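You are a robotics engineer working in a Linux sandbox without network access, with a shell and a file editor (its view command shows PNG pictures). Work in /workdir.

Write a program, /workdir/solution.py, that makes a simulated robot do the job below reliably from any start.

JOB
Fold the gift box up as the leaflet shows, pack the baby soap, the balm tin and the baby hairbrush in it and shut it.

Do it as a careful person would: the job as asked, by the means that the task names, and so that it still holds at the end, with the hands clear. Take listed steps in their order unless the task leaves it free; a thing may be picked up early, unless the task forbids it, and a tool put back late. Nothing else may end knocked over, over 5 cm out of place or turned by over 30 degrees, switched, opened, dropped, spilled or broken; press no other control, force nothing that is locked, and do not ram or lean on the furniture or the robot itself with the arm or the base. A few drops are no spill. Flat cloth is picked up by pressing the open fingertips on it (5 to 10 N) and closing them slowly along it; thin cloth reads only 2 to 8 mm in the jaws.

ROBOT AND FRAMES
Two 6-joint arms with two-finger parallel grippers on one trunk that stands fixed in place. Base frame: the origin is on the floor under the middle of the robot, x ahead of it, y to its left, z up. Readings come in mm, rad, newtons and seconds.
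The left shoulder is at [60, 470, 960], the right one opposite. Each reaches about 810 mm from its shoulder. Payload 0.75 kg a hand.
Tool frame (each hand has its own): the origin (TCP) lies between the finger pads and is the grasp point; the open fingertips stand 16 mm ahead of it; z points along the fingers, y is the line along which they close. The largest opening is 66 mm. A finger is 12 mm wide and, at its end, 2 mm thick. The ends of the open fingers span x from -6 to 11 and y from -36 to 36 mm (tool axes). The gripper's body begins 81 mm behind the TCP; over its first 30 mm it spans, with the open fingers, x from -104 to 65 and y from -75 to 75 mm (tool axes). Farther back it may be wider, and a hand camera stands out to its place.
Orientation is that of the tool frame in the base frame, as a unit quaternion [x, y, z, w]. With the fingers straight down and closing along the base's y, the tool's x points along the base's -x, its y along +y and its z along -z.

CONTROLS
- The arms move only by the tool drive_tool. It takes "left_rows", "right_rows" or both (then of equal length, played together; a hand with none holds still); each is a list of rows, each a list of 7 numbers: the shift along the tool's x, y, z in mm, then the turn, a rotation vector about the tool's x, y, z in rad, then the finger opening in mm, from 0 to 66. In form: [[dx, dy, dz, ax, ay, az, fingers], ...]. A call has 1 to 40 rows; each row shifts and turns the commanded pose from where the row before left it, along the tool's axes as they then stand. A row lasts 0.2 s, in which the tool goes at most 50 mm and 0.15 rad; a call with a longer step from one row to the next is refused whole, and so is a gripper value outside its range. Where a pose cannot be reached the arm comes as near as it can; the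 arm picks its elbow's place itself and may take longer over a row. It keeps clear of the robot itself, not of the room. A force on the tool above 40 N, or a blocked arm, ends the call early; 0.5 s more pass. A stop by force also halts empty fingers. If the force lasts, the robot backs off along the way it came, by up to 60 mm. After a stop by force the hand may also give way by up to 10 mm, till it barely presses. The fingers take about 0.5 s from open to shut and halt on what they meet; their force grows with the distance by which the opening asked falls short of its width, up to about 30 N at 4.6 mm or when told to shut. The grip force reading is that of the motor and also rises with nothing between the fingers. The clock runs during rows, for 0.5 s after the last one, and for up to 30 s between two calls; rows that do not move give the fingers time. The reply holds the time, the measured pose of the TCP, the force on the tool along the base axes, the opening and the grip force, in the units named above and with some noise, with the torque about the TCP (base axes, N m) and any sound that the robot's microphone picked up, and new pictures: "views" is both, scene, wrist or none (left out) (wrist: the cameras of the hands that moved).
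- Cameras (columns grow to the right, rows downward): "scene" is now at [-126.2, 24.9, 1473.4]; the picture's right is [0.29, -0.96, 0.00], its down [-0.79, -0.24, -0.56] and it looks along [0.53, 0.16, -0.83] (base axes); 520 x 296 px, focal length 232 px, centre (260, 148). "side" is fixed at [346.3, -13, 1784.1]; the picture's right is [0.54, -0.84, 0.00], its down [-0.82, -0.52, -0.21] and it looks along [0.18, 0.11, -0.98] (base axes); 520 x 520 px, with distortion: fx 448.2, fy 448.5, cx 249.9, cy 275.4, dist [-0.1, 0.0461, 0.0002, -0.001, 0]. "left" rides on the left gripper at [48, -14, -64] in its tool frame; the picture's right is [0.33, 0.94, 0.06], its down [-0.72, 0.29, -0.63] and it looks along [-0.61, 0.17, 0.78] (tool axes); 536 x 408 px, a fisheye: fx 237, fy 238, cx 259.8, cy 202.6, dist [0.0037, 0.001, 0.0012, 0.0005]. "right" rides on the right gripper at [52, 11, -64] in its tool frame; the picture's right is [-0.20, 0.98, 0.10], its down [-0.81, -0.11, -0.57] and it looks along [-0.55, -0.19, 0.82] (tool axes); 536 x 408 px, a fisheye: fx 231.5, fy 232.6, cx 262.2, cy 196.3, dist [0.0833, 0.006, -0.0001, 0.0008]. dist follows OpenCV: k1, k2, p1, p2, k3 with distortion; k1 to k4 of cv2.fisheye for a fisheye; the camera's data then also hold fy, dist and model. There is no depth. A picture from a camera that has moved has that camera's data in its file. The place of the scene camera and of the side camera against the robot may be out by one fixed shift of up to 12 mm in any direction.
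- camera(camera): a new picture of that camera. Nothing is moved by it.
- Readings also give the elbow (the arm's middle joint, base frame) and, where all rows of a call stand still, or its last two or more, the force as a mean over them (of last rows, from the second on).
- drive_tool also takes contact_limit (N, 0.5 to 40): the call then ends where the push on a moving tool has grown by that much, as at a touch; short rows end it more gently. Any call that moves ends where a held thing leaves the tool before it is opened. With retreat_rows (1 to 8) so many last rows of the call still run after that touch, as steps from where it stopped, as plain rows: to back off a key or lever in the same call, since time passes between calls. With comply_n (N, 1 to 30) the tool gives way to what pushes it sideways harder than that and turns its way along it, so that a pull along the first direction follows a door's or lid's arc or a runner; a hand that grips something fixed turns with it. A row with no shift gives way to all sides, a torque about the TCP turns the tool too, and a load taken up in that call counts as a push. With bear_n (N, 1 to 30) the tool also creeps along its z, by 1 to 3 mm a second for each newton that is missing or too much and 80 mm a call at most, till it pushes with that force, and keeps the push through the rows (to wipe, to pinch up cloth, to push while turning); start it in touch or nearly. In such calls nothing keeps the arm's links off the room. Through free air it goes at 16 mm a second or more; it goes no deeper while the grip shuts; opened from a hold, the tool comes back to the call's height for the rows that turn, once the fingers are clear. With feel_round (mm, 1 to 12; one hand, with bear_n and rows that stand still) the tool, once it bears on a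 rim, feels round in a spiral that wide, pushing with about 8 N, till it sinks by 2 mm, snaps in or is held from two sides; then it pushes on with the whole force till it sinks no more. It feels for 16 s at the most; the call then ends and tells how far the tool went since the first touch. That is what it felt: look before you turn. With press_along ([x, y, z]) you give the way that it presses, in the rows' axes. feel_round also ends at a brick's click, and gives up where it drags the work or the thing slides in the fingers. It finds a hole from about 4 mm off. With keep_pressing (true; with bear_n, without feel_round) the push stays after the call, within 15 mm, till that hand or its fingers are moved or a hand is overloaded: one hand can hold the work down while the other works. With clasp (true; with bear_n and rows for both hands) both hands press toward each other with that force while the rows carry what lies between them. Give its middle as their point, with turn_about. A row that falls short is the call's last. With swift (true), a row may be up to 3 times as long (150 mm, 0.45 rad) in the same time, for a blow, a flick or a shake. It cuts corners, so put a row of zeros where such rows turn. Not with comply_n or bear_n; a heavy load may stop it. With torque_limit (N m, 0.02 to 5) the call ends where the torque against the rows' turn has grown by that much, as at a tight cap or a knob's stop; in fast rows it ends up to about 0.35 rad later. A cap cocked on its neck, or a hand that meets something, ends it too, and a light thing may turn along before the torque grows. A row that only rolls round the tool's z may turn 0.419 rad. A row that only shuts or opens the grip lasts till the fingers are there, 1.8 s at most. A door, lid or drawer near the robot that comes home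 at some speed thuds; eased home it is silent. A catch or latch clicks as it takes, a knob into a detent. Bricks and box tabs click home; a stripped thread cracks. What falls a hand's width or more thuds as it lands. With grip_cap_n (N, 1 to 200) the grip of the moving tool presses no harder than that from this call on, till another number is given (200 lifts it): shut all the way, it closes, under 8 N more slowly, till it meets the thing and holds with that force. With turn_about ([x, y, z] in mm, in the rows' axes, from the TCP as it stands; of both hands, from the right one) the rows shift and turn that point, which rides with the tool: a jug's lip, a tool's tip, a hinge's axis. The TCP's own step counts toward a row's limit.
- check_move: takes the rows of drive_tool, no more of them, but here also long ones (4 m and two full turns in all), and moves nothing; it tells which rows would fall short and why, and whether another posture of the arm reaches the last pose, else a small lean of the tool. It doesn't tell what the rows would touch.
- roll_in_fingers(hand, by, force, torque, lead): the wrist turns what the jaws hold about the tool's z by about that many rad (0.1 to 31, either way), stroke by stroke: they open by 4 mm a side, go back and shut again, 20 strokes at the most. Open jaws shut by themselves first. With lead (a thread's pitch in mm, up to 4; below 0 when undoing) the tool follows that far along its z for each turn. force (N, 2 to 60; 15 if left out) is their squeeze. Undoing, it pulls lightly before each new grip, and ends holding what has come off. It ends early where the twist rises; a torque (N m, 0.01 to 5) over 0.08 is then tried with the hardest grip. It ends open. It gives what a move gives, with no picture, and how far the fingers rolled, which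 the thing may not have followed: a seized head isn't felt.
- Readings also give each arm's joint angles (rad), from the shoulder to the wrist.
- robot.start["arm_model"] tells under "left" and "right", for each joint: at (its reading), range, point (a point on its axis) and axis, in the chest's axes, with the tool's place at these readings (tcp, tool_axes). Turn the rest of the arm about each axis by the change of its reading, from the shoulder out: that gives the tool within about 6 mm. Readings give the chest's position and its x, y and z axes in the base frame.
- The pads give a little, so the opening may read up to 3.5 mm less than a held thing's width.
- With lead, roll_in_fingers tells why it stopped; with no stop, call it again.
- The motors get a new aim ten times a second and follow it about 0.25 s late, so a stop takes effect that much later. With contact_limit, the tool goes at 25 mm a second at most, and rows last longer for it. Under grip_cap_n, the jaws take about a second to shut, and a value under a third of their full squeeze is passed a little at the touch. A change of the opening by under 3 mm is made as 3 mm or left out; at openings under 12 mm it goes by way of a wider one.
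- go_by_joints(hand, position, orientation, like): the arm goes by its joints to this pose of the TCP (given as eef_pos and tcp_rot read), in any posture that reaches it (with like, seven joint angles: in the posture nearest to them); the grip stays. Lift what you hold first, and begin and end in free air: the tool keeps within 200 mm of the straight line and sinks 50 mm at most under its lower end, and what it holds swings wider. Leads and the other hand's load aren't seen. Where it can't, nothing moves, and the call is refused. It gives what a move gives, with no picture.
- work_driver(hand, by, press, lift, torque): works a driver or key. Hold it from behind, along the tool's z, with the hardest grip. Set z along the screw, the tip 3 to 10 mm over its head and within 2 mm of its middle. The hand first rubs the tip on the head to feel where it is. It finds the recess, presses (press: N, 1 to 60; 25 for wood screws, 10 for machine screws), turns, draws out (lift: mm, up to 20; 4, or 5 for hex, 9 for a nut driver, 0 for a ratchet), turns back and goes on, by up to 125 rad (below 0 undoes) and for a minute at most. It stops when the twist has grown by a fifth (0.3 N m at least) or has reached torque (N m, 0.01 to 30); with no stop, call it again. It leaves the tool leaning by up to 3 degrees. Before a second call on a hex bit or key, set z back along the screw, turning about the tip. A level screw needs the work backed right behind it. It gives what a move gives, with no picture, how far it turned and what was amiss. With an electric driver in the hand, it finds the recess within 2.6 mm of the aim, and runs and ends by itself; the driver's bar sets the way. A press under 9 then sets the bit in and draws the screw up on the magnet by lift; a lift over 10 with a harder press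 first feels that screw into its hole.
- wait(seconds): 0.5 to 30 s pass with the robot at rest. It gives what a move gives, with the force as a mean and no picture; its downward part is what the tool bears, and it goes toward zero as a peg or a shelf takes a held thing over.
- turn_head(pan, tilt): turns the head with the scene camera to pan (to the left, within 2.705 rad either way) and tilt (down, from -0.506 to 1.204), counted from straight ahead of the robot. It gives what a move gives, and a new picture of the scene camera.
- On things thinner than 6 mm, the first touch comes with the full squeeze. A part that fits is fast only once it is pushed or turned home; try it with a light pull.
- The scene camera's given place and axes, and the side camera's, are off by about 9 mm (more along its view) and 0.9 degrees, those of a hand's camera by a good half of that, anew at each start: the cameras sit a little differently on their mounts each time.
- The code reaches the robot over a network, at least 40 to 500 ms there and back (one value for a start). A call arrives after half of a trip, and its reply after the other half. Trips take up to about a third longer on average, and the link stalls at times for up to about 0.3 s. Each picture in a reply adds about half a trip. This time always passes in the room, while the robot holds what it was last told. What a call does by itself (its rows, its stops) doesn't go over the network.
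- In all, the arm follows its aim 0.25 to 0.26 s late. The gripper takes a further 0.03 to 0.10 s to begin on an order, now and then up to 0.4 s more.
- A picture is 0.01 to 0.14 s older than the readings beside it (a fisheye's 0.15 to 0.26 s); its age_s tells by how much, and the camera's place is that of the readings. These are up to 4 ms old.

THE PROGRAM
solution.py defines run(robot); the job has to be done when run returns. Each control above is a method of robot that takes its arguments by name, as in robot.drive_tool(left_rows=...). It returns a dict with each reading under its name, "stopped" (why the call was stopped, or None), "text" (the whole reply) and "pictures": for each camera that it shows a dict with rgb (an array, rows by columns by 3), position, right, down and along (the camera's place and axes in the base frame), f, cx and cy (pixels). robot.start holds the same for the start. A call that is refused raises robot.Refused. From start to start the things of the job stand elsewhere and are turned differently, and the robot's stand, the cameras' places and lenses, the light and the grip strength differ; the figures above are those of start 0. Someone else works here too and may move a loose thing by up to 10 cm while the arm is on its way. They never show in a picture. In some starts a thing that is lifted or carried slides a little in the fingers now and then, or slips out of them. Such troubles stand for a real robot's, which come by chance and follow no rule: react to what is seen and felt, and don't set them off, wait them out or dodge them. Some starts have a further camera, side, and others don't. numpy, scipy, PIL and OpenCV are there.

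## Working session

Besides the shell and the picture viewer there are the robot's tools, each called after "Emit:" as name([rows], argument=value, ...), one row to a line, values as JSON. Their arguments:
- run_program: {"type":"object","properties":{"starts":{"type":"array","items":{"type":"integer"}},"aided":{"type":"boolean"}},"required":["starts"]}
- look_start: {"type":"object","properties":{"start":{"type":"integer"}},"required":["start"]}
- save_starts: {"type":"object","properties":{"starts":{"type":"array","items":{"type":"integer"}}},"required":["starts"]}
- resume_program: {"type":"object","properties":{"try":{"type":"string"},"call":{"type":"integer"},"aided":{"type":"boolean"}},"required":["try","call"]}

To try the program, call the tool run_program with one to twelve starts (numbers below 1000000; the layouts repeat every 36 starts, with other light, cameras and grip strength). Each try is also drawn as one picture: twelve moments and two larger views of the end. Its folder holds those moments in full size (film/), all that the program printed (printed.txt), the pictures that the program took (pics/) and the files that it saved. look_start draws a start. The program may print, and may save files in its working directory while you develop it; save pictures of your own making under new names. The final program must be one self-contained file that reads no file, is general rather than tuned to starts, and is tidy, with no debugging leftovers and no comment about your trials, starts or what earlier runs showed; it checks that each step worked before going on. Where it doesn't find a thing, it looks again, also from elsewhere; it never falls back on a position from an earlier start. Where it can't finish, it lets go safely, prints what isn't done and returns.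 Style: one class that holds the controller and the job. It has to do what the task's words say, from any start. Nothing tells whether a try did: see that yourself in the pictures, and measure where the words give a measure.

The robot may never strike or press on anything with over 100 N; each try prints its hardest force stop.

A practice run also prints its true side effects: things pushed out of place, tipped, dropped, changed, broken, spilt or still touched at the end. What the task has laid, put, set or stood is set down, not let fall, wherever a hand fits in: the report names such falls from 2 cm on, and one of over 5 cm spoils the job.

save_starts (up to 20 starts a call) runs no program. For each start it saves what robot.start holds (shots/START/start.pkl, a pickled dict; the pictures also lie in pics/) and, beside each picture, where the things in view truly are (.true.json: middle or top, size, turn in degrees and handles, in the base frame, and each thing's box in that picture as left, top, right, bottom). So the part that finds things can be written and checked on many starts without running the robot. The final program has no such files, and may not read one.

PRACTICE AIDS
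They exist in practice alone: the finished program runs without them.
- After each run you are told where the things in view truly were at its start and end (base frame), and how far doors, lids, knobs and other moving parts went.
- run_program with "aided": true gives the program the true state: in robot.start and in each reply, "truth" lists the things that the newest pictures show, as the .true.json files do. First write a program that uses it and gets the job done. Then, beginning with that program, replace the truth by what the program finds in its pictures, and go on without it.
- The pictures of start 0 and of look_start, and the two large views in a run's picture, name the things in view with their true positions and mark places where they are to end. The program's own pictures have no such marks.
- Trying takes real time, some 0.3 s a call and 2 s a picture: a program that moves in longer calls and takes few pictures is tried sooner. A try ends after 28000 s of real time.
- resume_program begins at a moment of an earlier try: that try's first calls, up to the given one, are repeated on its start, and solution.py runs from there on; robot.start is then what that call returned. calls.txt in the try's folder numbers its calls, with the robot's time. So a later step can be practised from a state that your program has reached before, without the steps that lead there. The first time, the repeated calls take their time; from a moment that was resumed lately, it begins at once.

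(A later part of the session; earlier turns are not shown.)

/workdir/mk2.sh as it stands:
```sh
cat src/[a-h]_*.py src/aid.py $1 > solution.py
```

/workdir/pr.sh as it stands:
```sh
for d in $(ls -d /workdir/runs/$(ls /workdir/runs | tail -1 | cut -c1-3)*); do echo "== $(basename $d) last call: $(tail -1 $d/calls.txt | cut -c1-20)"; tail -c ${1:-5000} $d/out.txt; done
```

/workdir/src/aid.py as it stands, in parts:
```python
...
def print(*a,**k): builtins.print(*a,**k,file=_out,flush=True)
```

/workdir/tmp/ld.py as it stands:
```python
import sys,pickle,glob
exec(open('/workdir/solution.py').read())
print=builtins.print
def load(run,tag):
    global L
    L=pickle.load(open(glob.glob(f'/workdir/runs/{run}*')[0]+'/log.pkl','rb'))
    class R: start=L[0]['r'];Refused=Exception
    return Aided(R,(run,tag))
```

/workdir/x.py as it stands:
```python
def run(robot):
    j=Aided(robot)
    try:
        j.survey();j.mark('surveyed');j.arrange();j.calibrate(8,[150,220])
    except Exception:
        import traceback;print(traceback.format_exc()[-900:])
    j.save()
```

```bash
cd /workdir && cat src/f_slide.py src/g_pack.py src/h_job.py src/aid.py; cat x0.py
```

```text
    # ---- Sliding the box over the table

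    def plan_stroke(self, arm, spots, step):
        """The best (cost, ways) to press on one of these spots (cost, x, y) and take it through a step of the box's pose."""
        shift, options = step[:3] @ spin(Z, self.pose[3]), []
        for own, *spot in spots:
            for cost, (above, down), _ in self.holds(arm, [spot]):
                tips = [spin(Z, t * step[3]) @ down.tip + t * shift for t in np.linspace(0, 1, 4)]
                pushes = DRAG_FORCE * (0.5 * unit(np.gradient(tips, axis=0)) - Z)
                options.append((own + cost, [above, *[Way(tip, down.rot, 0.0, push) for tip, push in zip(tips, pushes)]], None))
        rated = self.rate(arm, options, self.standing())
        return (rated[0][0], rated[0][1][1]) if rated else (np.inf, None)

    def plan_slide(self, gap):
        """Strokes that take the box some of the way: of both hands, which can turn it too, or of one."""
        flat = set(PANELS) - set(self.standing())
        ends = {"right": (("inner wall", -170), ("front wall", -116), ("floor", -30), ("floor", 40)),
                "left": (("lid", 280), ("lid", 220))}
        ahead, plans = unit(gap[:3]) @ spin(Z, self.pose[3]), []
        middle = [(abs(np.cross(ahead, [x, y - BALANCE, 0])[2]) / 8 + np.hypot(x, y - BALANCE) / 60
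                   + max(0, -ahead @ [x, y - BALANCE, 0]) / 10, x, y)
                  for x, y in product((-65, -30, 0, 30, 65), (-55, -20, 15, 50, 68, 116, 170, 230))]
        for share in (1, 0.7, 0.4):
            both = {arm: self.plan_stroke(arm, [(n + abs(x) / 50, x, y) for n, (name, y) in enumerate(ends[arm])
                                                for x in (-50, 0, 50) if name in flat], share * gap) for arm in ARMS}
            for own, strokes in [(0, both)] + [(1 + 60 * abs(gap[3]), {arm: self.plan_stroke(arm, middle, share * gap * [1, 1, 0, 0])})
                                               for arm in ARMS]:
                plans.append((own + 25 * (1 - share) + max(cost for cost, _ in strokes.values()), strokes))
        cost, strokes = min(plans, key=lambda plan: plan[0])
        if np.isinf(cost):
            raise Setback("the box is out of reach")
        return {arm: ways for arm, (_, ways) in strokes.items()}

    def slide_box(self, goal, within=12):
        for _ in range(7):
            self.clear_way(np.linspace(self.pose, goal, 6))
            strokes = self.plan_slide((goal - self.pose) * [1, 1, 0, 1])
            for arm, ways in strokes.items():
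                self.hold_down(arm, ways[:2], DRAG_FORCE)
            self.move({arm: ways[1:2] for arm, ways in strokes.items()})
            self.move({arm: ways[2:] for arm, ways in strokes.items()}, pace=6)
            self.withdraw(*strokes)
            self.find_box(self.head_view())
            if np.linalg.norm((goal - self.pose) * [1, 1, 0, 150]) < within:
                return
        raise Setback("the box does not slide as it should")

    def berths(self):
        """Poses in which the box lies safely on the table, clear of the leaflet, and how far from handy each is."""
        poses = np.array(list(product(range(340, 501, 15), range(-160, 161, 20), [self.pose[2]], np.radians(range(-30, 46, 15)))))
        turns = np.swapaxes(spin(Z, poses[:, 3]), 1, 2)
        footing = self.on_table(poses[:, None, :3] + np.array(list(product((-80, 80), (-60, 250), [0]))) @ turns).min(1)
        outline = poses[:, None, :3] + edge_ends(np.zeros(4), self.angles)[0, ::3] @ turns
        room = cKDTree(self.leaflet).query(outline)[0].min(1)
        costs = np.hypot((poses[:, 0] - 408 - 100 * poses[:, 3]) / 20, (poses[:, 1] - 20) / 35) + 6 * abs(poses[:, 3])
        costs += np.maximum(10 - footing, 0) / 3 + np.maximum(100 - room, 0) / 15
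        able = (footing > -25) & (room > 30)
        return poses[able], costs[able]

    def bring_within_reach(self, plan):
        """Slide the box where a step is much easier there than here."""
        def cost_at(pose):
            here, things = self.pose, self.things
            self.pose, self.things = pose, {}
            try:
                return plan()[0]
            except Setback:
                return np.inf
            finally:
                self.pose, self.things = here, things

        poses, costs = self.berths()
        best, goal = cost_at(self.pose) - 14, None
        costs = costs + np.linalg.norm((poses - self.pose) * [1, 1, 0, 200], axis=1) / 40
        for k in np.argsort(costs)[:400]:
            if costs[k] + 4 >= best:
                break
            if (cost := costs[k] + cost_at(poses[k])) < best:
                best, goal = cost, poses[k]
        if goal is not None:
            self.slide_box(goal)
            self.look()

    # ---- Carrying the loose things

    def find_things(self, view):
        """Look over the table for the things that are not packed."""
        for name in SIZES:
            if name not in self.packed:
                self.things.pop(name, None)
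        for name in SIZES:
            if name not in self.packed:
                for _, thing in self.sightings(view, name, np.array([480, 0, self.pose[2]]), (300, 620), 4, headings(name, 15))[:1]:
                    self.things[name] = thing

    def close_look(self, name, place, arms=ARMS):
        """A thing as a hand's camera sees it at or near a place, or None."""
        centre = self.in_box(place)
        view = self.hand_view(centre + 180 * Z, centre + 50 * turn(Z, np.arange(0, 360, 30)) @ X, arms)
        for _, rough in self.sightings(view, name, place, (150, 150), 3, headings(name, 10))[:1]:
            for score, thing in self.sightings(view, name, rough.centre, (90, 90), 1.5, rough.heading + np.arange(-6, 7, 2))[:1]:
                return thing if score > 0.45 else None

    def grasps(self, name):
        thing, options = self.things[name], []
        centre, heading = self.in_box(thing.centre), thing.heading - np.degrees(self.pose[3])
        sways = (0, 10, 18, 25, 31, 37) if name == "brush" else (0, 8, 14)
        for about, lean, sway in product(range(0, 360, 30 if name == "tin" else 180), range(-45, 46, 9), {*sways, *np.negative(sways)}):
            rot = pointing(heading + about, lean, sway)
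            height = overhang(rot) + GRIP_WIDTH[name] / 2 * abs(rot[2, 1])
            tip = np.r_[centre[:2], GRIP_HEIGHT[name]] + rot[:, 2] * (height - GRIP_HEIGHT[name]) / rot[2, 2]
            grasp = Way(tip, rot, min(66.0, GRIP_WIDTH[name] + 24))
            options.append(((lean / 25) ** 2 + (sway / 10) ** 2, [shifted(grasp, 40 * Z), grasp], None))
        del self.things[name]
        rated = {arm: self.rate(arm, options, self.standing())[:30] for arm in ARMS}
        self.things[name] = thing
        return rated

    def plan_carry(self, name, places, arms=ARMS):
        """The best (cost, arm, grasp, release, thing as laid) that take a thing to one of these places (cost, thing)."""
        grasps, thing, plans = self.grasps(name), self.things.pop(name), []
        for arm in arms:
            near = sorted((place for place in places if np.linalg.norm(place[1].centre - SHOULDER[arm]) < 720), key=lambda p: p[0])
            options = []
            for (cost, (_, (_, grasp), _), _), (own, laid) in product(grasps[arm], near[:100] + near[100::15]):
                rot = turn(Z, laid.heading - thing.heading)
                tip = rot @ (grasp.tip - self.in_box(thing.centre)) + self.in_box(laid.centre)
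                release = Way(tip, rot @ grasp.rot, GRIP_WIDTH[name] + 12)
                options.append((cost + own, [shifted(release, 70 * Z), release], (grasp, release, laid)))
            plans += [(cost, arm, *option[2]) for cost, option, _ in self.rate(arm, options, self.standing())[:1]]
        self.things[name] = thing
        if not plans:
            raise Setback(f"the {name} is out of reach")
        return min(plans, key=lambda plan: plan[0])

    def carry(self, name, places):
        arm = self.plan_carry(name, places)[1]
        thing = self.close_look(name, self.things.pop(name).centre, [arm])
        if thing is None:
            raise Setback(f"the {name} is not where it was")
        self.things[name] = thing
        _, arm, grasp, release, laid = self.plan_carry(name, places, [arm])
        lift, raised = (72 if self.standing() else 40) * Z, abs(grasp.rot[2, 1]) * (grasp.grip - GRIP_WIDTH[name]) / 2 * Z
        self.reach(arm, shifted(grasp, lift + 10 * Z))
        self.move({arm: [shifted(grasp, raised + 28 * Z)]})
        self.settle(arm, within=2)
        self.move({arm: [shifted(grasp, raised)]}, pace=10)
        held, placed = grasp._replace(grip=0.0), release._replace(grip=0.0)
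        self.move({arm: [held._replace(push=-1.5 * Z)] * 6}, grip_cap_n=9)
        del self.things[name]
        width = self.opening(arm)
        if not -13 < width - GRIP_WIDTH[name] < 8:
            raise Setback(f"the {name} is not in the hand")
        self.carrying = arm
        self.move({arm: [shifted(held, 15 * Z), shifted(held, lift)]}, pace=15)
        self.reach(arm, shifted(placed, lift))
        self.settle(arm, within=2.5)
        self.move({arm: [shifted(placed, 12 * Z), placed._replace(push=-1.5 * Z)]}, pace=12)
        if self.opening(arm) < width / 2:
            raise Setback(f"the {name} has slipped out")
        self.carrying = None
        self.move({arm: [release._replace(grip=min(66.0, width + 14))] * 3}, grip_cap_n=200)
        self.withdraw(arm, by=80)
        self.things[name] = laid

    def places(self, name, centres, turns):
        """A thing as it would lie at these centres and headings, its outlines, and its room from the other things."""
        laid = [Thing(centre + SIZES[name][2] / 2 * Z, heading, np.array(SIZES[name])) for centre, heading in product(centres, turns)]
        outlines = np.array([outline_of(thing)[::2] for thing in laid])
        others = np.vstack([self.leaflet] + [outline_of(thing) for other, thing in self.things.items() if other != name])
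        return laid, outlines, cKDTree(others).query(outlines)[0].min(1)

    def room_from(self, poses, points):
        return np.min([card_distance(points, panel_frames(pose, self.angles)) for pose in poses], axis=(0, -1))

    def places_aside(self, name, poses):
        """Free places on the table; the better the clearer of these poses of the box and the nearer the right hand."""
        centres = level_grid(np.array([430, -250, self.pose[2] - 1]), (180, 280), 20).reshape(-1, 3)
        laid, outlines, room = self.places(name, centres[self.on_table(centres) > 35], range(0, 360, 45))
        edge, in_way = self.on_table(outlines).min(1), self.room_from(poses, outlines)
        costs = crowding(edge) + crowding(room - 5) + crowding(self.room_from([self.pose], outlines) - 5)
        costs += np.interp(in_way, (20, 28, 70), (40, 6, 0)) + np.linalg.norm(outlines.mean(1)[:, :2] - [400, -360], axis=1) / 40
        return [place for place in zip(costs, laid) if np.isfinite(place[0])]

    def clear_way(self, poses):
        """Put aside what would be touched by the box in these poses."""
        for _ in range(8):
            self.find_things(self.head_view())
            in_way = [name for name, thing in self.things.items()
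                      if name not in self.packed and self.room_from(poses, outline_of(thing)) < 14]
            if not in_way:
                return
            name = min(in_way, key=lambda name: self.things[name].centre[1])
            self.carry(name, self.places_aside(name, poses))
        raise Setback("there is no room for the box")

    # ---- The job

    def survey(self):
        """Find the box, the table and the leaflet, and calibrate from a safe height."""
        self.drive({arm: [(q, 66.0, ZERO, np.zeros(6)) for q in self.route(arm, [PARKED])] for arm in ARMS})
        self.robot.turn_head(pan=0.12, tilt=0.88)
        view = self.snap("scene")
        if self.find_box(view) < 0.25:
            raise Setback("the box is not to be seen")
        self.find_leaflet(view)
        self.calibrate(4, [280])
        self.find_leaflet(view)
        self.find_table(view)
        self.margin = 0.0

    def arrange(self):
        """Bring the box to where both hands reach it, with room round it."""
        poses, costs = self.berths()
        goal = poses[costs.argmin()]
        around = [goal + [x, y, 0, 0] for x, y in product((-25, 25), (-20, 20))]
        self.clear_way([*np.linspace(self.pose, goal, 6), *around])
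        self.slide_box(goal)

import pickle, time, copy, builtins, glob
np.set_printoptions(precision=2, suppress=True, linewidth=200)
class Logged:
    def __init__(s, robot): s.robot=robot; s.start=robot.start; s.Refused=robot.Refused; s.log=[dict(tag='start',r=robot.start)]; s.base=0
    def __getattr__(s, name):
        def call(**k):
            r=getattr(s.robot,name)(**k); s.log.append(dict(tag=name,r=r))
            if name=='drive_tool':
                if r['stopped']: print('   !',s.base+len(s.log)-1,r['stopped'][:160])
                for l in r['text'].split('\n'):
                    if 'reach' in l or 'heard' in l: print('   !',s.base+len(s.log)-1,l[:160])
            return r
        return call
def tname(n): return n[9:].replace('lid wing','wing').replace('lid flap','flap')
def short(n): return ''.join(w[0] for w in n.split()) if ' ' in n else n
I=lambda a,f='%.0f':','.join(f%x for x in a)
NAMES=dict(soap='baby soap',tin='balm tin',brush='baby hairbrush')
class Aided(GiftBoxJob):
    verbose=False;cheat=False
    def __init__(s, robot, resume=None):
        super().__init__(Logged(robot));s.T={}
        if resume:
            L=pickle.load(open(glob.glob(f'/workdir/runs/{resume[0]}*')[0]+'/log.pkl','rb'))
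            s.restore([e for e in L if e.get('call')==resume[1]][-1]);s.robot.base=resume[1]
    def restore(s,e):
        s.__dict__.update(copy.deepcopy(e['state']));s.things={k:Thing(*t) for k,t in s.things.items()}
    def n(s): return s.robot.base+len(s.robot.log)-1
    def state(s): return {**copy.deepcopy({k:v for k,v in s.__dict__.items() if k not in('robot','things','blind','verbose','cheat')}),'blind':dict(s.blind),'things':{k:tuple(t) for k,t in s.things.items()}}
    def mark(s, tag): s.robot.log[-1].update(mark=tag,call=s.n(),state=s.state())
    def snap(s,name):
        v=super().snap(name)
        if name=='scene': s.T={}
        s.T.update({t['name']:t for t in s.robot.log[-1]['r'].get('truth') or []});return v
    def move(s,ways,*a,**k):
        super().move(ways,*a,**k)
        if s.verbose:
            T={}
            for c in [*ways,'scene']: T.update({t['name']:t for t in s.robot.camera(camera=c).get('truth') or []})
            R=spin(Z,s.pose[3])
            print('  ',s.n(),*[f"{a[0]}:({I(s.tip_in_box(a))}) m({I(s.miss(a))}) F({I(np.array(s.reading[a+'_force'])@R)}) w{s.opening(a):.0f}" for a in ways],*[f"{short(tname(n))}={t['now']:.0f}" for n,t in sorted(T.items()) if 'now' in t and abs(t['now']-s.angles[tname(n)])>3])
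    def calibrate(s,*a):
        super().calibrate(*a);b=s.T.get('gift box',{'centre':s.pose[:3]})
        print(s.n(),'cal',I(s.pose*[1,1,1,57.3]),'err',I(s.pose[:3]-b['centre']),*[I(np.degrees(s.offsets[a]),'%.1f')+' '+I(s.shift[a]) for a in ARMS],'cpu %.0f'%time.process_time());s.mark('cal')
    def measure(s,views,moved):
        s.robot.log[-1].update(before=s.state(),moved=moved,views=[(v.name,v.picture,v.joints) for v in views]);p=s.pose.copy();A=dict(s.angles)
        super().measure(views,moved);T={tname(n):t['now'] for n,t in s.T.items() if 'now' in t}
        print(s.n(),'look',*(['d('+I((s.pose-p)*[1,1,1,57.3])+')'] if abs((s.pose-p)*[1,1,1,150]).max()>3 else []),*[f"{short(n)}={a:.0f}"+(f"/{T[n]:.0f}" if abs(T.get(n,a)-a)>1.5 else '') for n,a in s.angles.items() if abs(T.get(n,a)-a)>3 or abs(a-A[n])>3 or n in moved[:1]])
        if s.cheat: s.angles.update(T)
        s.mark('look')
    def close_look(s,name,*a):
        t=super().close_look(name,*a);T=s.T.get(NAMES[name]);b=s.T.get('gift box')
        print(s.n(),'see',name,t and I([*t.centre[:2],t.heading]),'%.2f'%s.last,t and T and b and 'err '+I([*(s.in_box(t.centre)-(np.array(T['centre'])-b['centre'])@spin(Z,s.pose[3]))[:2],(t.heading-T['yaw']+180)%360-180]));return t
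    def sightings(s,*a):
        r=super().sightings(*a);s.last=r[0][0] if r else 0;return r
    def carry(s,name,places):
        super().carry(name,places);t=s.things[name];print(s.n(),'laid',name,I([*t.centre[:2],t.heading]));s.mark('laid')
    def plan_slide(s,gap):
        r=super().plan_slide(gap);print(s.n(),'slide from',I(s.pose*[1,1,1,57.3]),'gap',I(gap*[1,1,1,57.3]),*[a[0]+'('+I(w[1].tip[:2])+')%.0f'%np.linalg.norm(w[-1].tip-w[1].tip) for a,w in r.items()]);s.mark('slide');return r
    def save(s): print('end',s.n(),'cpu %.0f'%time.process_time());pickle.dump(s.robot.log,open('log.pkl','wb'))
_out=open('out.txt','w')
def print(*a,**k): builtins.print(*a,**k,file=_out,flush=True)
def crease(j,name,rest,goal):
    for k in range(9):
        if j.angles[name]+(name=='inner wall')*j.angles['wall top']>=rest: break
        try: j.bite(name,goal)
        except Setback as e:
            print(name,e)
            for a in ARMS:
                if j.tip_in_box(a)[2]<40: j.withdraw(a)
        j.look(name)
```

```bash
cd /workdir && sh mk2.sh x.py && python3 -c "import ast;ast.parse(open('solution.py').read())" && cat show.py && ls runs | tail -3 && df -h . | tail -1
```

```text
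import sys,pickle,glob
from lib0 import *
# usage: show.py run cam [first last step] ; rectified crop round the box for side cam
run=sorted(glob.glob(f'runs/{sys.argv[1]}*'))[-1];L=pickle.load(open(run+'/log.pkl','rb'));cams=sys.argv[2].split(',')
I=[];b=None
for i,e in enumerate(L):
    for t in e['r'].get('truth') or []:
        if t['name']=='gift box': b=t['centre']
    for cam in cams:
        c=e['r'].get('pictures',{}).get(cam)
        if c is None or i==0: continue
        im=c['rgb']
        if cam in('side','scene'):
            u=proj(c,np.array(b)+[0,0,30]);w=105 if cam=='side' else 70
            im=cv2.warpAffine(im,np.array([[200/w,0,200-u[0]*200/w],[0,200/w,152-u[1]*200/w]]),(400,304),flags=cv2.INTER_CUBIC)
        else: im=cv2.resize(im[::-1,::-1],(400,304),interpolation=cv2.INTER_AREA)
        im=(255*(im[:,:,::-1]/255.)**.75).astype(np.uint8).copy();cv2.putText(im,f"{i} {e['tag']}",(3,14),0,.5,(0,255,255),1);I.append(im)
if len(sys.argv)>3: I=eval('I['+sys.argv[3]+']')
I+=[I[0]*0]*(-len(I)%4) if len(I)>4 else []
cv2.imwrite('tmp/a.png',np.vstack([np.hstack(I[i:i+4]) for i in range(0,len(I),4)]))
091_start63
091_start67
091_start70
/dev/vda        252G  4.9G   77G   7% /
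```

Emit:
run_program(starts=[6,3], aided=true)

```text
start 6: the program ran to its end; ended at 9 s after 6 calls; force stops 0; side effects: none; picture: runs/092_start6/film.png
truly, at the start (base frame, mm): gift box middle [440.0, 76.0, 746.0], turned -24.0 degrees; baby soap middle [308.0, -125.0, 756.0], turned 122.0 degrees; gift box inside top [441.0, 77.0, 747.0], turned -24.0 degrees; balm tin middle [457.0, -188.0, 755.0], turned 37.0 degrees; baby hairbrush middle [615.0, -53.0, 754.0], turned -53.0 degrees; gift box left side middle [339.0, 122.0, 746.0], turned to 0.0 degrees (shut 90.0, open 0.0); gift box left back ear middle [386.0, 227.0, 746.0], turned to 0.0 degrees (shut 90.0, open 0.0); gift box left front ear middle [290.0, 15.0, 746.0], turned to -0.0 degrees (shut 90.0, open 0.0); gift box inner wall middle [369.0, -80.0, 746.0], turned to 0.0 degrees (shut 90.0, open 0.0); gift box wall top middle [380.0, -55.0, 746.0], turned to -0.0 degrees (shut 90.0, open 0.0); gift box back wall middle [488.0, 182.0, 746.0], turned to -0.0 degrees (shut 90.0, open 0.0); gift box front wall middle [392.0, -30.0, 746.0], turned to -0.0 degrees (shut 90.0, open 0.0); gift box right front ear middle [493.0, -77.0, 746.0], turned to -0.0 degrees (shut 90.0, open 0.0); gift box left lid wing middle [443.0, 328.0, 746.0], turned to 0.0 degrees (shut 90.0, open 0.0); gift box right side middle [541.0, 30.0, 746.0], turned to 0.0 degrees (shut 90.0, open 0.0); gift box lid middle [533.0, 283.0, 746.0], turned to 0.0 degrees (shut 90.0, open 0.0)
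truly, at the end (base frame, mm): gift box middle [440.0, 76.0, 746.0], turned -24.0 degrees; baby soap middle [308.0, -125.0, 756.0], turned 122.0 degrees; gift box inside top [441.0, 77.0, 747.0], turned -24.0 degrees; balm tin middle [457.0, -188.0, 755.0], turned 37.0 degrees; baby hairbrush middle [615.0, -53.0, 754.0], turned -53.0 degrees; gift box left lid wing middle [443.0, 328.0, 746.0], turned to 0.0 degrees (shut 90.0, open 0.0); gift box left back ear middle [386.0, 227.0, 746.0], turned to 0.0 degrees (shut 90.0, open 0.0)
truly, parts that move: gift box left side turns from 90 (shut) to 0 (open) degrees: 0 at the start, 0 to 0 on the way, 0 at the end; gift box left back ear turns from 90 (shut) to 0 (open) degrees: 0 at the start, 0 to 0 on the way, 0 at the end; gift box left front ear turns from 90 (shut) to 0 (open) degrees: -0 at the start, -0 to -0 on the way, -0 at the end; gift box inner wall turns from 90 (shut) to 0 (open) degrees: 0 at the start, 0 to 0 on the way, 0 at the end; gift box wall top turns from 90 (shut) to 0 (open) degrees: -0 at the start, -0 to -0 on the way, -0 at the end; gift box back wall turns from 90 (shut) to 0 (open) degrees: -0 at the start, -0 to -0 on the way, -0 at the end; gift box front wall turns from 90 (shut) to 0 (open) degrees: -0 at the start, -0 to -0 on the way, -0 at the end; gift box right front ear turns from 90 (shut) to 0 (open) degrees: -0 at the start, -0 to -0 on the way, -0 at the end

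start 3: the program ran to its end; ended at 9 s after 6 calls; force stops 0; side effects: none; picture: runs/092_start3/film.png
truly, at the start (base frame, mm): gift box middle [487.0, 36.0, 740.0], turned -6.0 degrees; baby soap middle [311.0, -304.0, 749.0], turned -60.0 degrees; gift box inside top [487.0, 37.0, 741.0], turned -6.0 degrees; balm tin middle [305.0, -159.0, 749.0], turned -95.0 degrees; baby hairbrush middle [569.0, -261.0, 748.0], turned -168.0 degrees; gift box left side middle [376.0, 47.0, 740.0], turned to 0.0 degrees (shut 90.0, open 0.0); gift box left front ear middle [365.0, -70.0, 740.0], turned to -0.0 degrees (shut 90.0, open 0.0); gift box left back ear middle [388.0, 162.0, 740.0], turned to 0.0 degrees (shut 90.0, open 0.0); gift box front wall middle [475.0, -80.0, 740.0], turned to -0.0 degrees (shut 90.0, open 0.0); gift box wall top middle [472.0, -108.0, 740.0], turned to -0.0 degrees (shut 90.0, open 0.0); gift box back wall middle [498.0, 151.0, 740.0], turned to -0.0 degrees (shut 90.0, open 0.0); gift box inner wall middle [470.0, -135.0, 740.0], turned to 0.0 degrees (shut 90.0, open 0.0); gift box right side middle [597.0, 24.0, 740.0], turned to 0.0 degrees (shut 90.0, open 0.0); gift box left lid wing middle [409.0, 275.0, 740.0], turned to 0.0 degrees (shut 90.0, open 0.0); gift box right front ear middle [585.0, -92.0, 740.0], turned to -0.0 degrees (shut 90.0, open 0.0); gift box lid middle [510.0, 262.0, 740.0], turned to 0.0 degrees (shut 90.0, open 0.0)
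truly, at the end (base frame, mm): gift box middle [487.0, 36.0, 740.0], turned -6.0 degrees; baby soap middle [311.0, -304.0, 749.0], turned -60.0 degrees; gift box inside top [487.0, 37.0, 741.0], turned -6.0 degrees; balm tin middle [305.0, -159.0, 749.0], turned -95.0 degrees; baby hairbrush middle [569.0, -261.0, 748.0], turned -168.0 degrees; gift box left lid wing middle [409.0, 275.0, 740.0], turned to 0.0 degrees (shut 90.0, open 0.0); gift box lid flap middle [520.0, 368.0, 740.0], turned to 0.0 degrees (shut 90.0, open 0.0); gift box left back ear middle [388.0, 162.0, 740.0], turned to 0.0 degrees (shut 90.0, open 0.0)
truly, parts that move: gift box left side turns from 90 (shut) to 0 (open) degrees: 0 at the start, 0 to 0 on the way, 0 at the end; gift box left front ear turns from 90 (shut) to 0 (open) degrees: -0 at the start, -0 to -0 on the way, -0 at the end; gift box left back ear turns from 90 (shut) to 0 (open) degrees: 0 at the start, 0 to 0 on the way, 0 at the end; gift box front wall turns from 90 (shut) to 0 (open) degrees: -0 at the start, -0 to -0 on the way, -0 at the end; gift box wall top turns from 90 (shut) to 0 (open) degrees: -0 at the start, -0 to -0 on the way, -0 at the end; gift box back wall turns from 90 (shut) to 0 (open) degrees: -0 at the start, -0 to -0 on the way, -0 at the end; gift box inner wall turns from 90 (shut) to 0 (open) degrees: 0 at the start, 0 to 0 on the way, 0 at the end; gift box right side turns from 90 (shut) to 0 (open) degrees: 0 at the start, 0 to 0 on the way, 0 at the end
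```

```bash
cd /workdir && sh pr.sh
```

```text
== 092_start3 last call: 6 8.7 s camera
lution.py", line 1550, in calibrate
    super().calibrate(*a);b=s.T.get('gift box',{'centre':s.pose[:3]})
    ~~~~~~~~~~~~~~~~~^^^^
  File "solution.py", line 955, in calibrate
    self.travel(arm, q, 66.0)
    ~~~~~~~~~~~^^^^^^^^^^^^^^
  File "solution.py", line 738, in travel
    paths = [self.route(arm, stops) for stops in routes]
             ~~~~~~~~~~^^^^^^^^^^^^
  File "solution.py", line 718, in route
    np.linalg.norm(rotvec(np.swapaxes(rot[:-1], 1, 2) @ rot[1:]), axis=1).max() / 0.135)
                   ~~~~~~^^^^^^^^^^^^^^^^^^^^^^^^^^^^^^^^^^^^^^^
  File "solution.py", line 94, in rotvec
    return Rotation.from_matrix(matrix).as_rotvec()
           ~~~~~~~~~~~~~~~~~~~~^^^^^^^^
  File "scipy/spatial/transform/_rotation.pyx", line 1128, in scipy.spatial.transform._rotation.Rotation.from_matrix
ValueError: Expected `matrix` to have shape (3, 3) or (N, 3, 3), got (10, 3, 1, 3)

end 6 cpu 1
== 092_start6 last call: 6 8.4 s camera
lution.py", line 1550, in calibrate
    super().calibrate(*a);b=s.T.get('gift box',{'centre':s.pose[:3]})
    ~~~~~~~~~~~~~~~~~^^^^
  File "solution.py", line 955, in calibrate
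    self.travel(arm, q, 66.0)
    ~~~~~~~~~~~^^^^^^^^^^^^^^
  File "solution.py", line 738, in travel
    paths = [self.route(arm, stops) for stops in routes]
             ~~~~~~~~~~^^^^^^^^^^^^
  File "solution.py", line 718, in route
    np.linalg.norm(rotvec(np.swapaxes(rot[:-1], 1, 2) @ rot[1:]), axis=1).max() / 0.135)
                   ~~~~~~^^^^^^^^^^^^^^^^^^^^^^^^^^^^^^^^^^^^^^^
  File "solution.py", line 94, in rotvec
    return Rotation.from_matrix(matrix).as_rotvec()
           ~~~~~~~~~~~~~~~~~~~~^^^^^^^^
  File "scipy/spatial/transform/_rotation.pyx", line 1128, in scipy.spatial.transform._rotation.Rotation.from_matrix
ValueError: Expected `matrix` to have shape (3, 3) or (N, 3, 3), got (10, 3, 1, 3)

end 6 cpu 1
```

```bash
cd /workdir && cat tmp/t1.py tmp/p1.py; cat tmp/it.py | head -20; python3 - <<'E'
import pickle,glob
L=pickle.load(open(glob.glob('runs/092_start6/log.pkl')[0],'rb'))
r=L[-1]['r'];print(r.keys());print({k:v for k,v in r['pictures']['scene'].items() if k!='rgb'});print(r['truth'][:2])
print({k:v for k,v in L[0]['r']['pictures']['left'].items() if k!='rgb'})
E
```

```text
exec(open('/workdir/tmp/ld.py').read())
def jobs(pat='091*'):
    for d in sorted(glob.glob('/workdir/runs/'+pat)):
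        L=pickle.load(open(d+'/log.pkl','rb'))
        class R: start=L[0]['r'];Refused=Exception
        j=GiftBoxJob(R);T={}
        for e in L[:9]: T.update({t['name']:t for t in e['r'].get('truth') or []})
        pic=[e for e in L if e['tag']=='camera' and 'scene' in e['r']['pictures']][0]['r']['pictures']['scene']
        sc=j.view_of('scene',pic);j.pose=np.array([0,0,740.,0]);s=j.find_box(sc)
        b=T['gift box'];j.err=np.r_[j.pose[:3]-b['centre'],np.degrees(j.pose[3])-b['yaw']];j.score=s
        yield int(d.split('start')[1]),j,sc,T,L
def sheet(I,n=4,f='a'):
    I=I+[I[0]*0]*(-len(I)%n);cv2.imwrite(f'/workdir/tmp/{f}.png',np.vstack([np.hstack(I[i:i+n]) for i in range(0,len(I),n)]))
if __name__=='__main__':
    I=[]
    for st,j,sc,T,L in jobs():
        print(st,'%.2f'%j.score,j.err,sc.picture['f'])
        f=sc.picture['f'];k=2.0*213/f
        im=cv2.warpAffine(sc.picture['rgb'][:,:,::-1],np.array([[k,0,270-260*k],[0,k,265-148*k]]),(540,340),flags=cv2.INTER_CUBIC);cv2.putText(im,str(st),(3,14),0,.5,(0,255,255),1);I.append(im)
    sheet(I,3)
import os,json
def shots():
    for st in sorted(map(int,os.listdir('/workdir/shots'))):
        d=pickle.load(open(f'/workdir/shots/{st}/start.pkl','rb'));T={}
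        for f in glob.glob(f'/workdir/shots/{st}/pics/*.true.json'):
            t=json.load(open(f));t=t if isinstance(t,list) else t['things'];T.update({x['name']:x for x in t})
        class R: start=d;Refused=Exception
        j=GiftBoxJob(R);sc=j.view_of('scene',d['pictures']['scene']);j.pose=np.array([0,0,740.,0]);j.score=j.find_box(sc)
        b=T['gift box'];j.err=np.r_[j.pose[:3]-b['centre'],np.degrees(j.pose[3])-b['yaw']]
        yield st,j,sc,T,d
def truecam(j,sc,T):
    b=T['gift box'];p=np.r_[b['centre'],np.radians(b['yaw'])];j.mount['scene'][:3]=(j.pose[:3]-p[:3])@j.eye(sc)[1];j.pose=p
    j.fit([sc],j.arm_unknowns()[:6],(6,4,3,2,2))
NAMES=dict(soap='baby soap',tin='balm tin',brush='baby hairbrush')
def scenes():
    class R: start=pickle.load(open('/workdir/shots/0/start.pkl','rb'));Refused=Exception
    for st,pose,m,pic,T in pickle.load(open('/workdir/tmp/scenes.pkl','rb')):
        j=GiftBoxJob(R);sc=j.view_of('scene',pic);j.pose=pose;j.mount['scene']=m;yield st,j,sc,T,None
__name__='x';exec(open('/workdir/tmp/t1.py').read())
for st,j,sc,T,L in scenes():
    if st>35 and st<38 or st>70: continue
    t=time.time();j.margin=0;j.find_table(sc);j.find_leaflet(sc)
    for n in SIZES:
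        if NAMES[n] in T: j.things[n]=Thing(np.array(T[NAMES[n]]['centre']),T[NAMES[n]]['yaw'],np.array(SIZES[n]))
    poses,costs=j.berths()
    if not len(poses): print(st,'none');continue
    goal=poses[costs.argmin()];P=[*np.linspace(j.pose,goal,6),*[goal+[x,y,0,0] for x,y in product((-25,25),(-20,20))]];s=f"{st} ({I(goal[[0,1,3]]*[1,1,57.3])}) {costs.min():.0f}"
    try:
      for k in range(8):
        w=[n for n,th in j.things.items() if j.room_from(P,outline_of(th))<14]
        if not w: break
        n=min(w,key=lambda n:j.things[n].centre[1]);c,arm,g,r,laid=j.plan_carry(n,j.places_aside(n,P));j.things[n]=laid;s+=f" {n[0]}{arm[0].upper()}{c:.0f}({I(laid.centre[:2])})"
      r=j.plan_slide((goal-j.pose));s+=' '+''.join(a[0] for a in r)
    except Setback as e: s+=' '+str(e)
    print(s,'%.0fs'%(time.time()-t),flush=True)
import json,glob,os,numpy as np
D=[]
for st in sorted(map(int,os.listdir('shots'))):
    T={}
    for f in glob.glob(f'shots/{st}/pics/*.true.json'):
        t=json.load(open(f));t=t if isinstance(t,list) else t['things']
        T.update({x['name']:x for x in t})
    b=T['gift box'];s=f"{st} B({b['centre'][0]:.0f},{b['centre'][1]:.0f},{b['yaw']:.0f})"
    for n in('baby soap','balm tin','baby hairbrush'):
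        t=T.get(n)
        if not t: s+=' -';continue
        c=t['centre'];d=min(np.hypot(c[0]-60,c[1]-470),np.hypot(c[0]-60,c[1]+470));D.append(d)
        s+=f" {n[5]}({c[0]:.0f},{c[1]:.0f},{t['yaw']:.0f}{'T%d'%t['tilt'] if t['tilt'] else ''}){'*%d'%d if d>590 else ''}"
    print(s)
print(np.percentile(D,[50,75,90,100]),[n for n in T if 'gift' not in n])
dict_keys(['stopped', 'text', 'taken', 'truth', 'pictures'])
{'position': array([-115.1,   11. , 1482.7]), 'right': array([ 0.1194, -0.9928,  0.    ]), 'down': array([-0.764 , -0.0919, -0.6386]), 'along': array([ 0.6341,  0.0763, -0.7695]), 'f': 209.7, 'cx': 260.0, 'cy': 148.0, 'age_s': 0.037}
[{'name': 'gift box', 'centre': [440.0, 76.0, 746.0], 'size': [173.0, 183.0, 3.0], 'yaw': -24.0, 'tilt': 0, 'foot_top_z': [744.0, 747.0]}, {'name': 'baby soap', 'centre': [308.0, -125.0, 756.0], 'size': [68.0, 43.0, 23.0], 'yaw': 122.0, 'tilt': 0, 'foot_top_z': [744.0, 767.0]}]
{'position': array([ 276.5,  124.9, 1070.6]), 'right': array([-0.1768,  0.9835,  0.0385]), 'down': array([0.7745, 0.1148, 0.6222]), 'along': array([ 0.6074,  0.1398, -0.7819]), 'f': 246.3, 'cx': 256.4, 'cy': 200.6, 'fy': 247.4, 'dist': array([0.0032, 0.0179, 0.0051, 0.0002]), 'model': 'fisheye', 'age_s': 0.225}
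```

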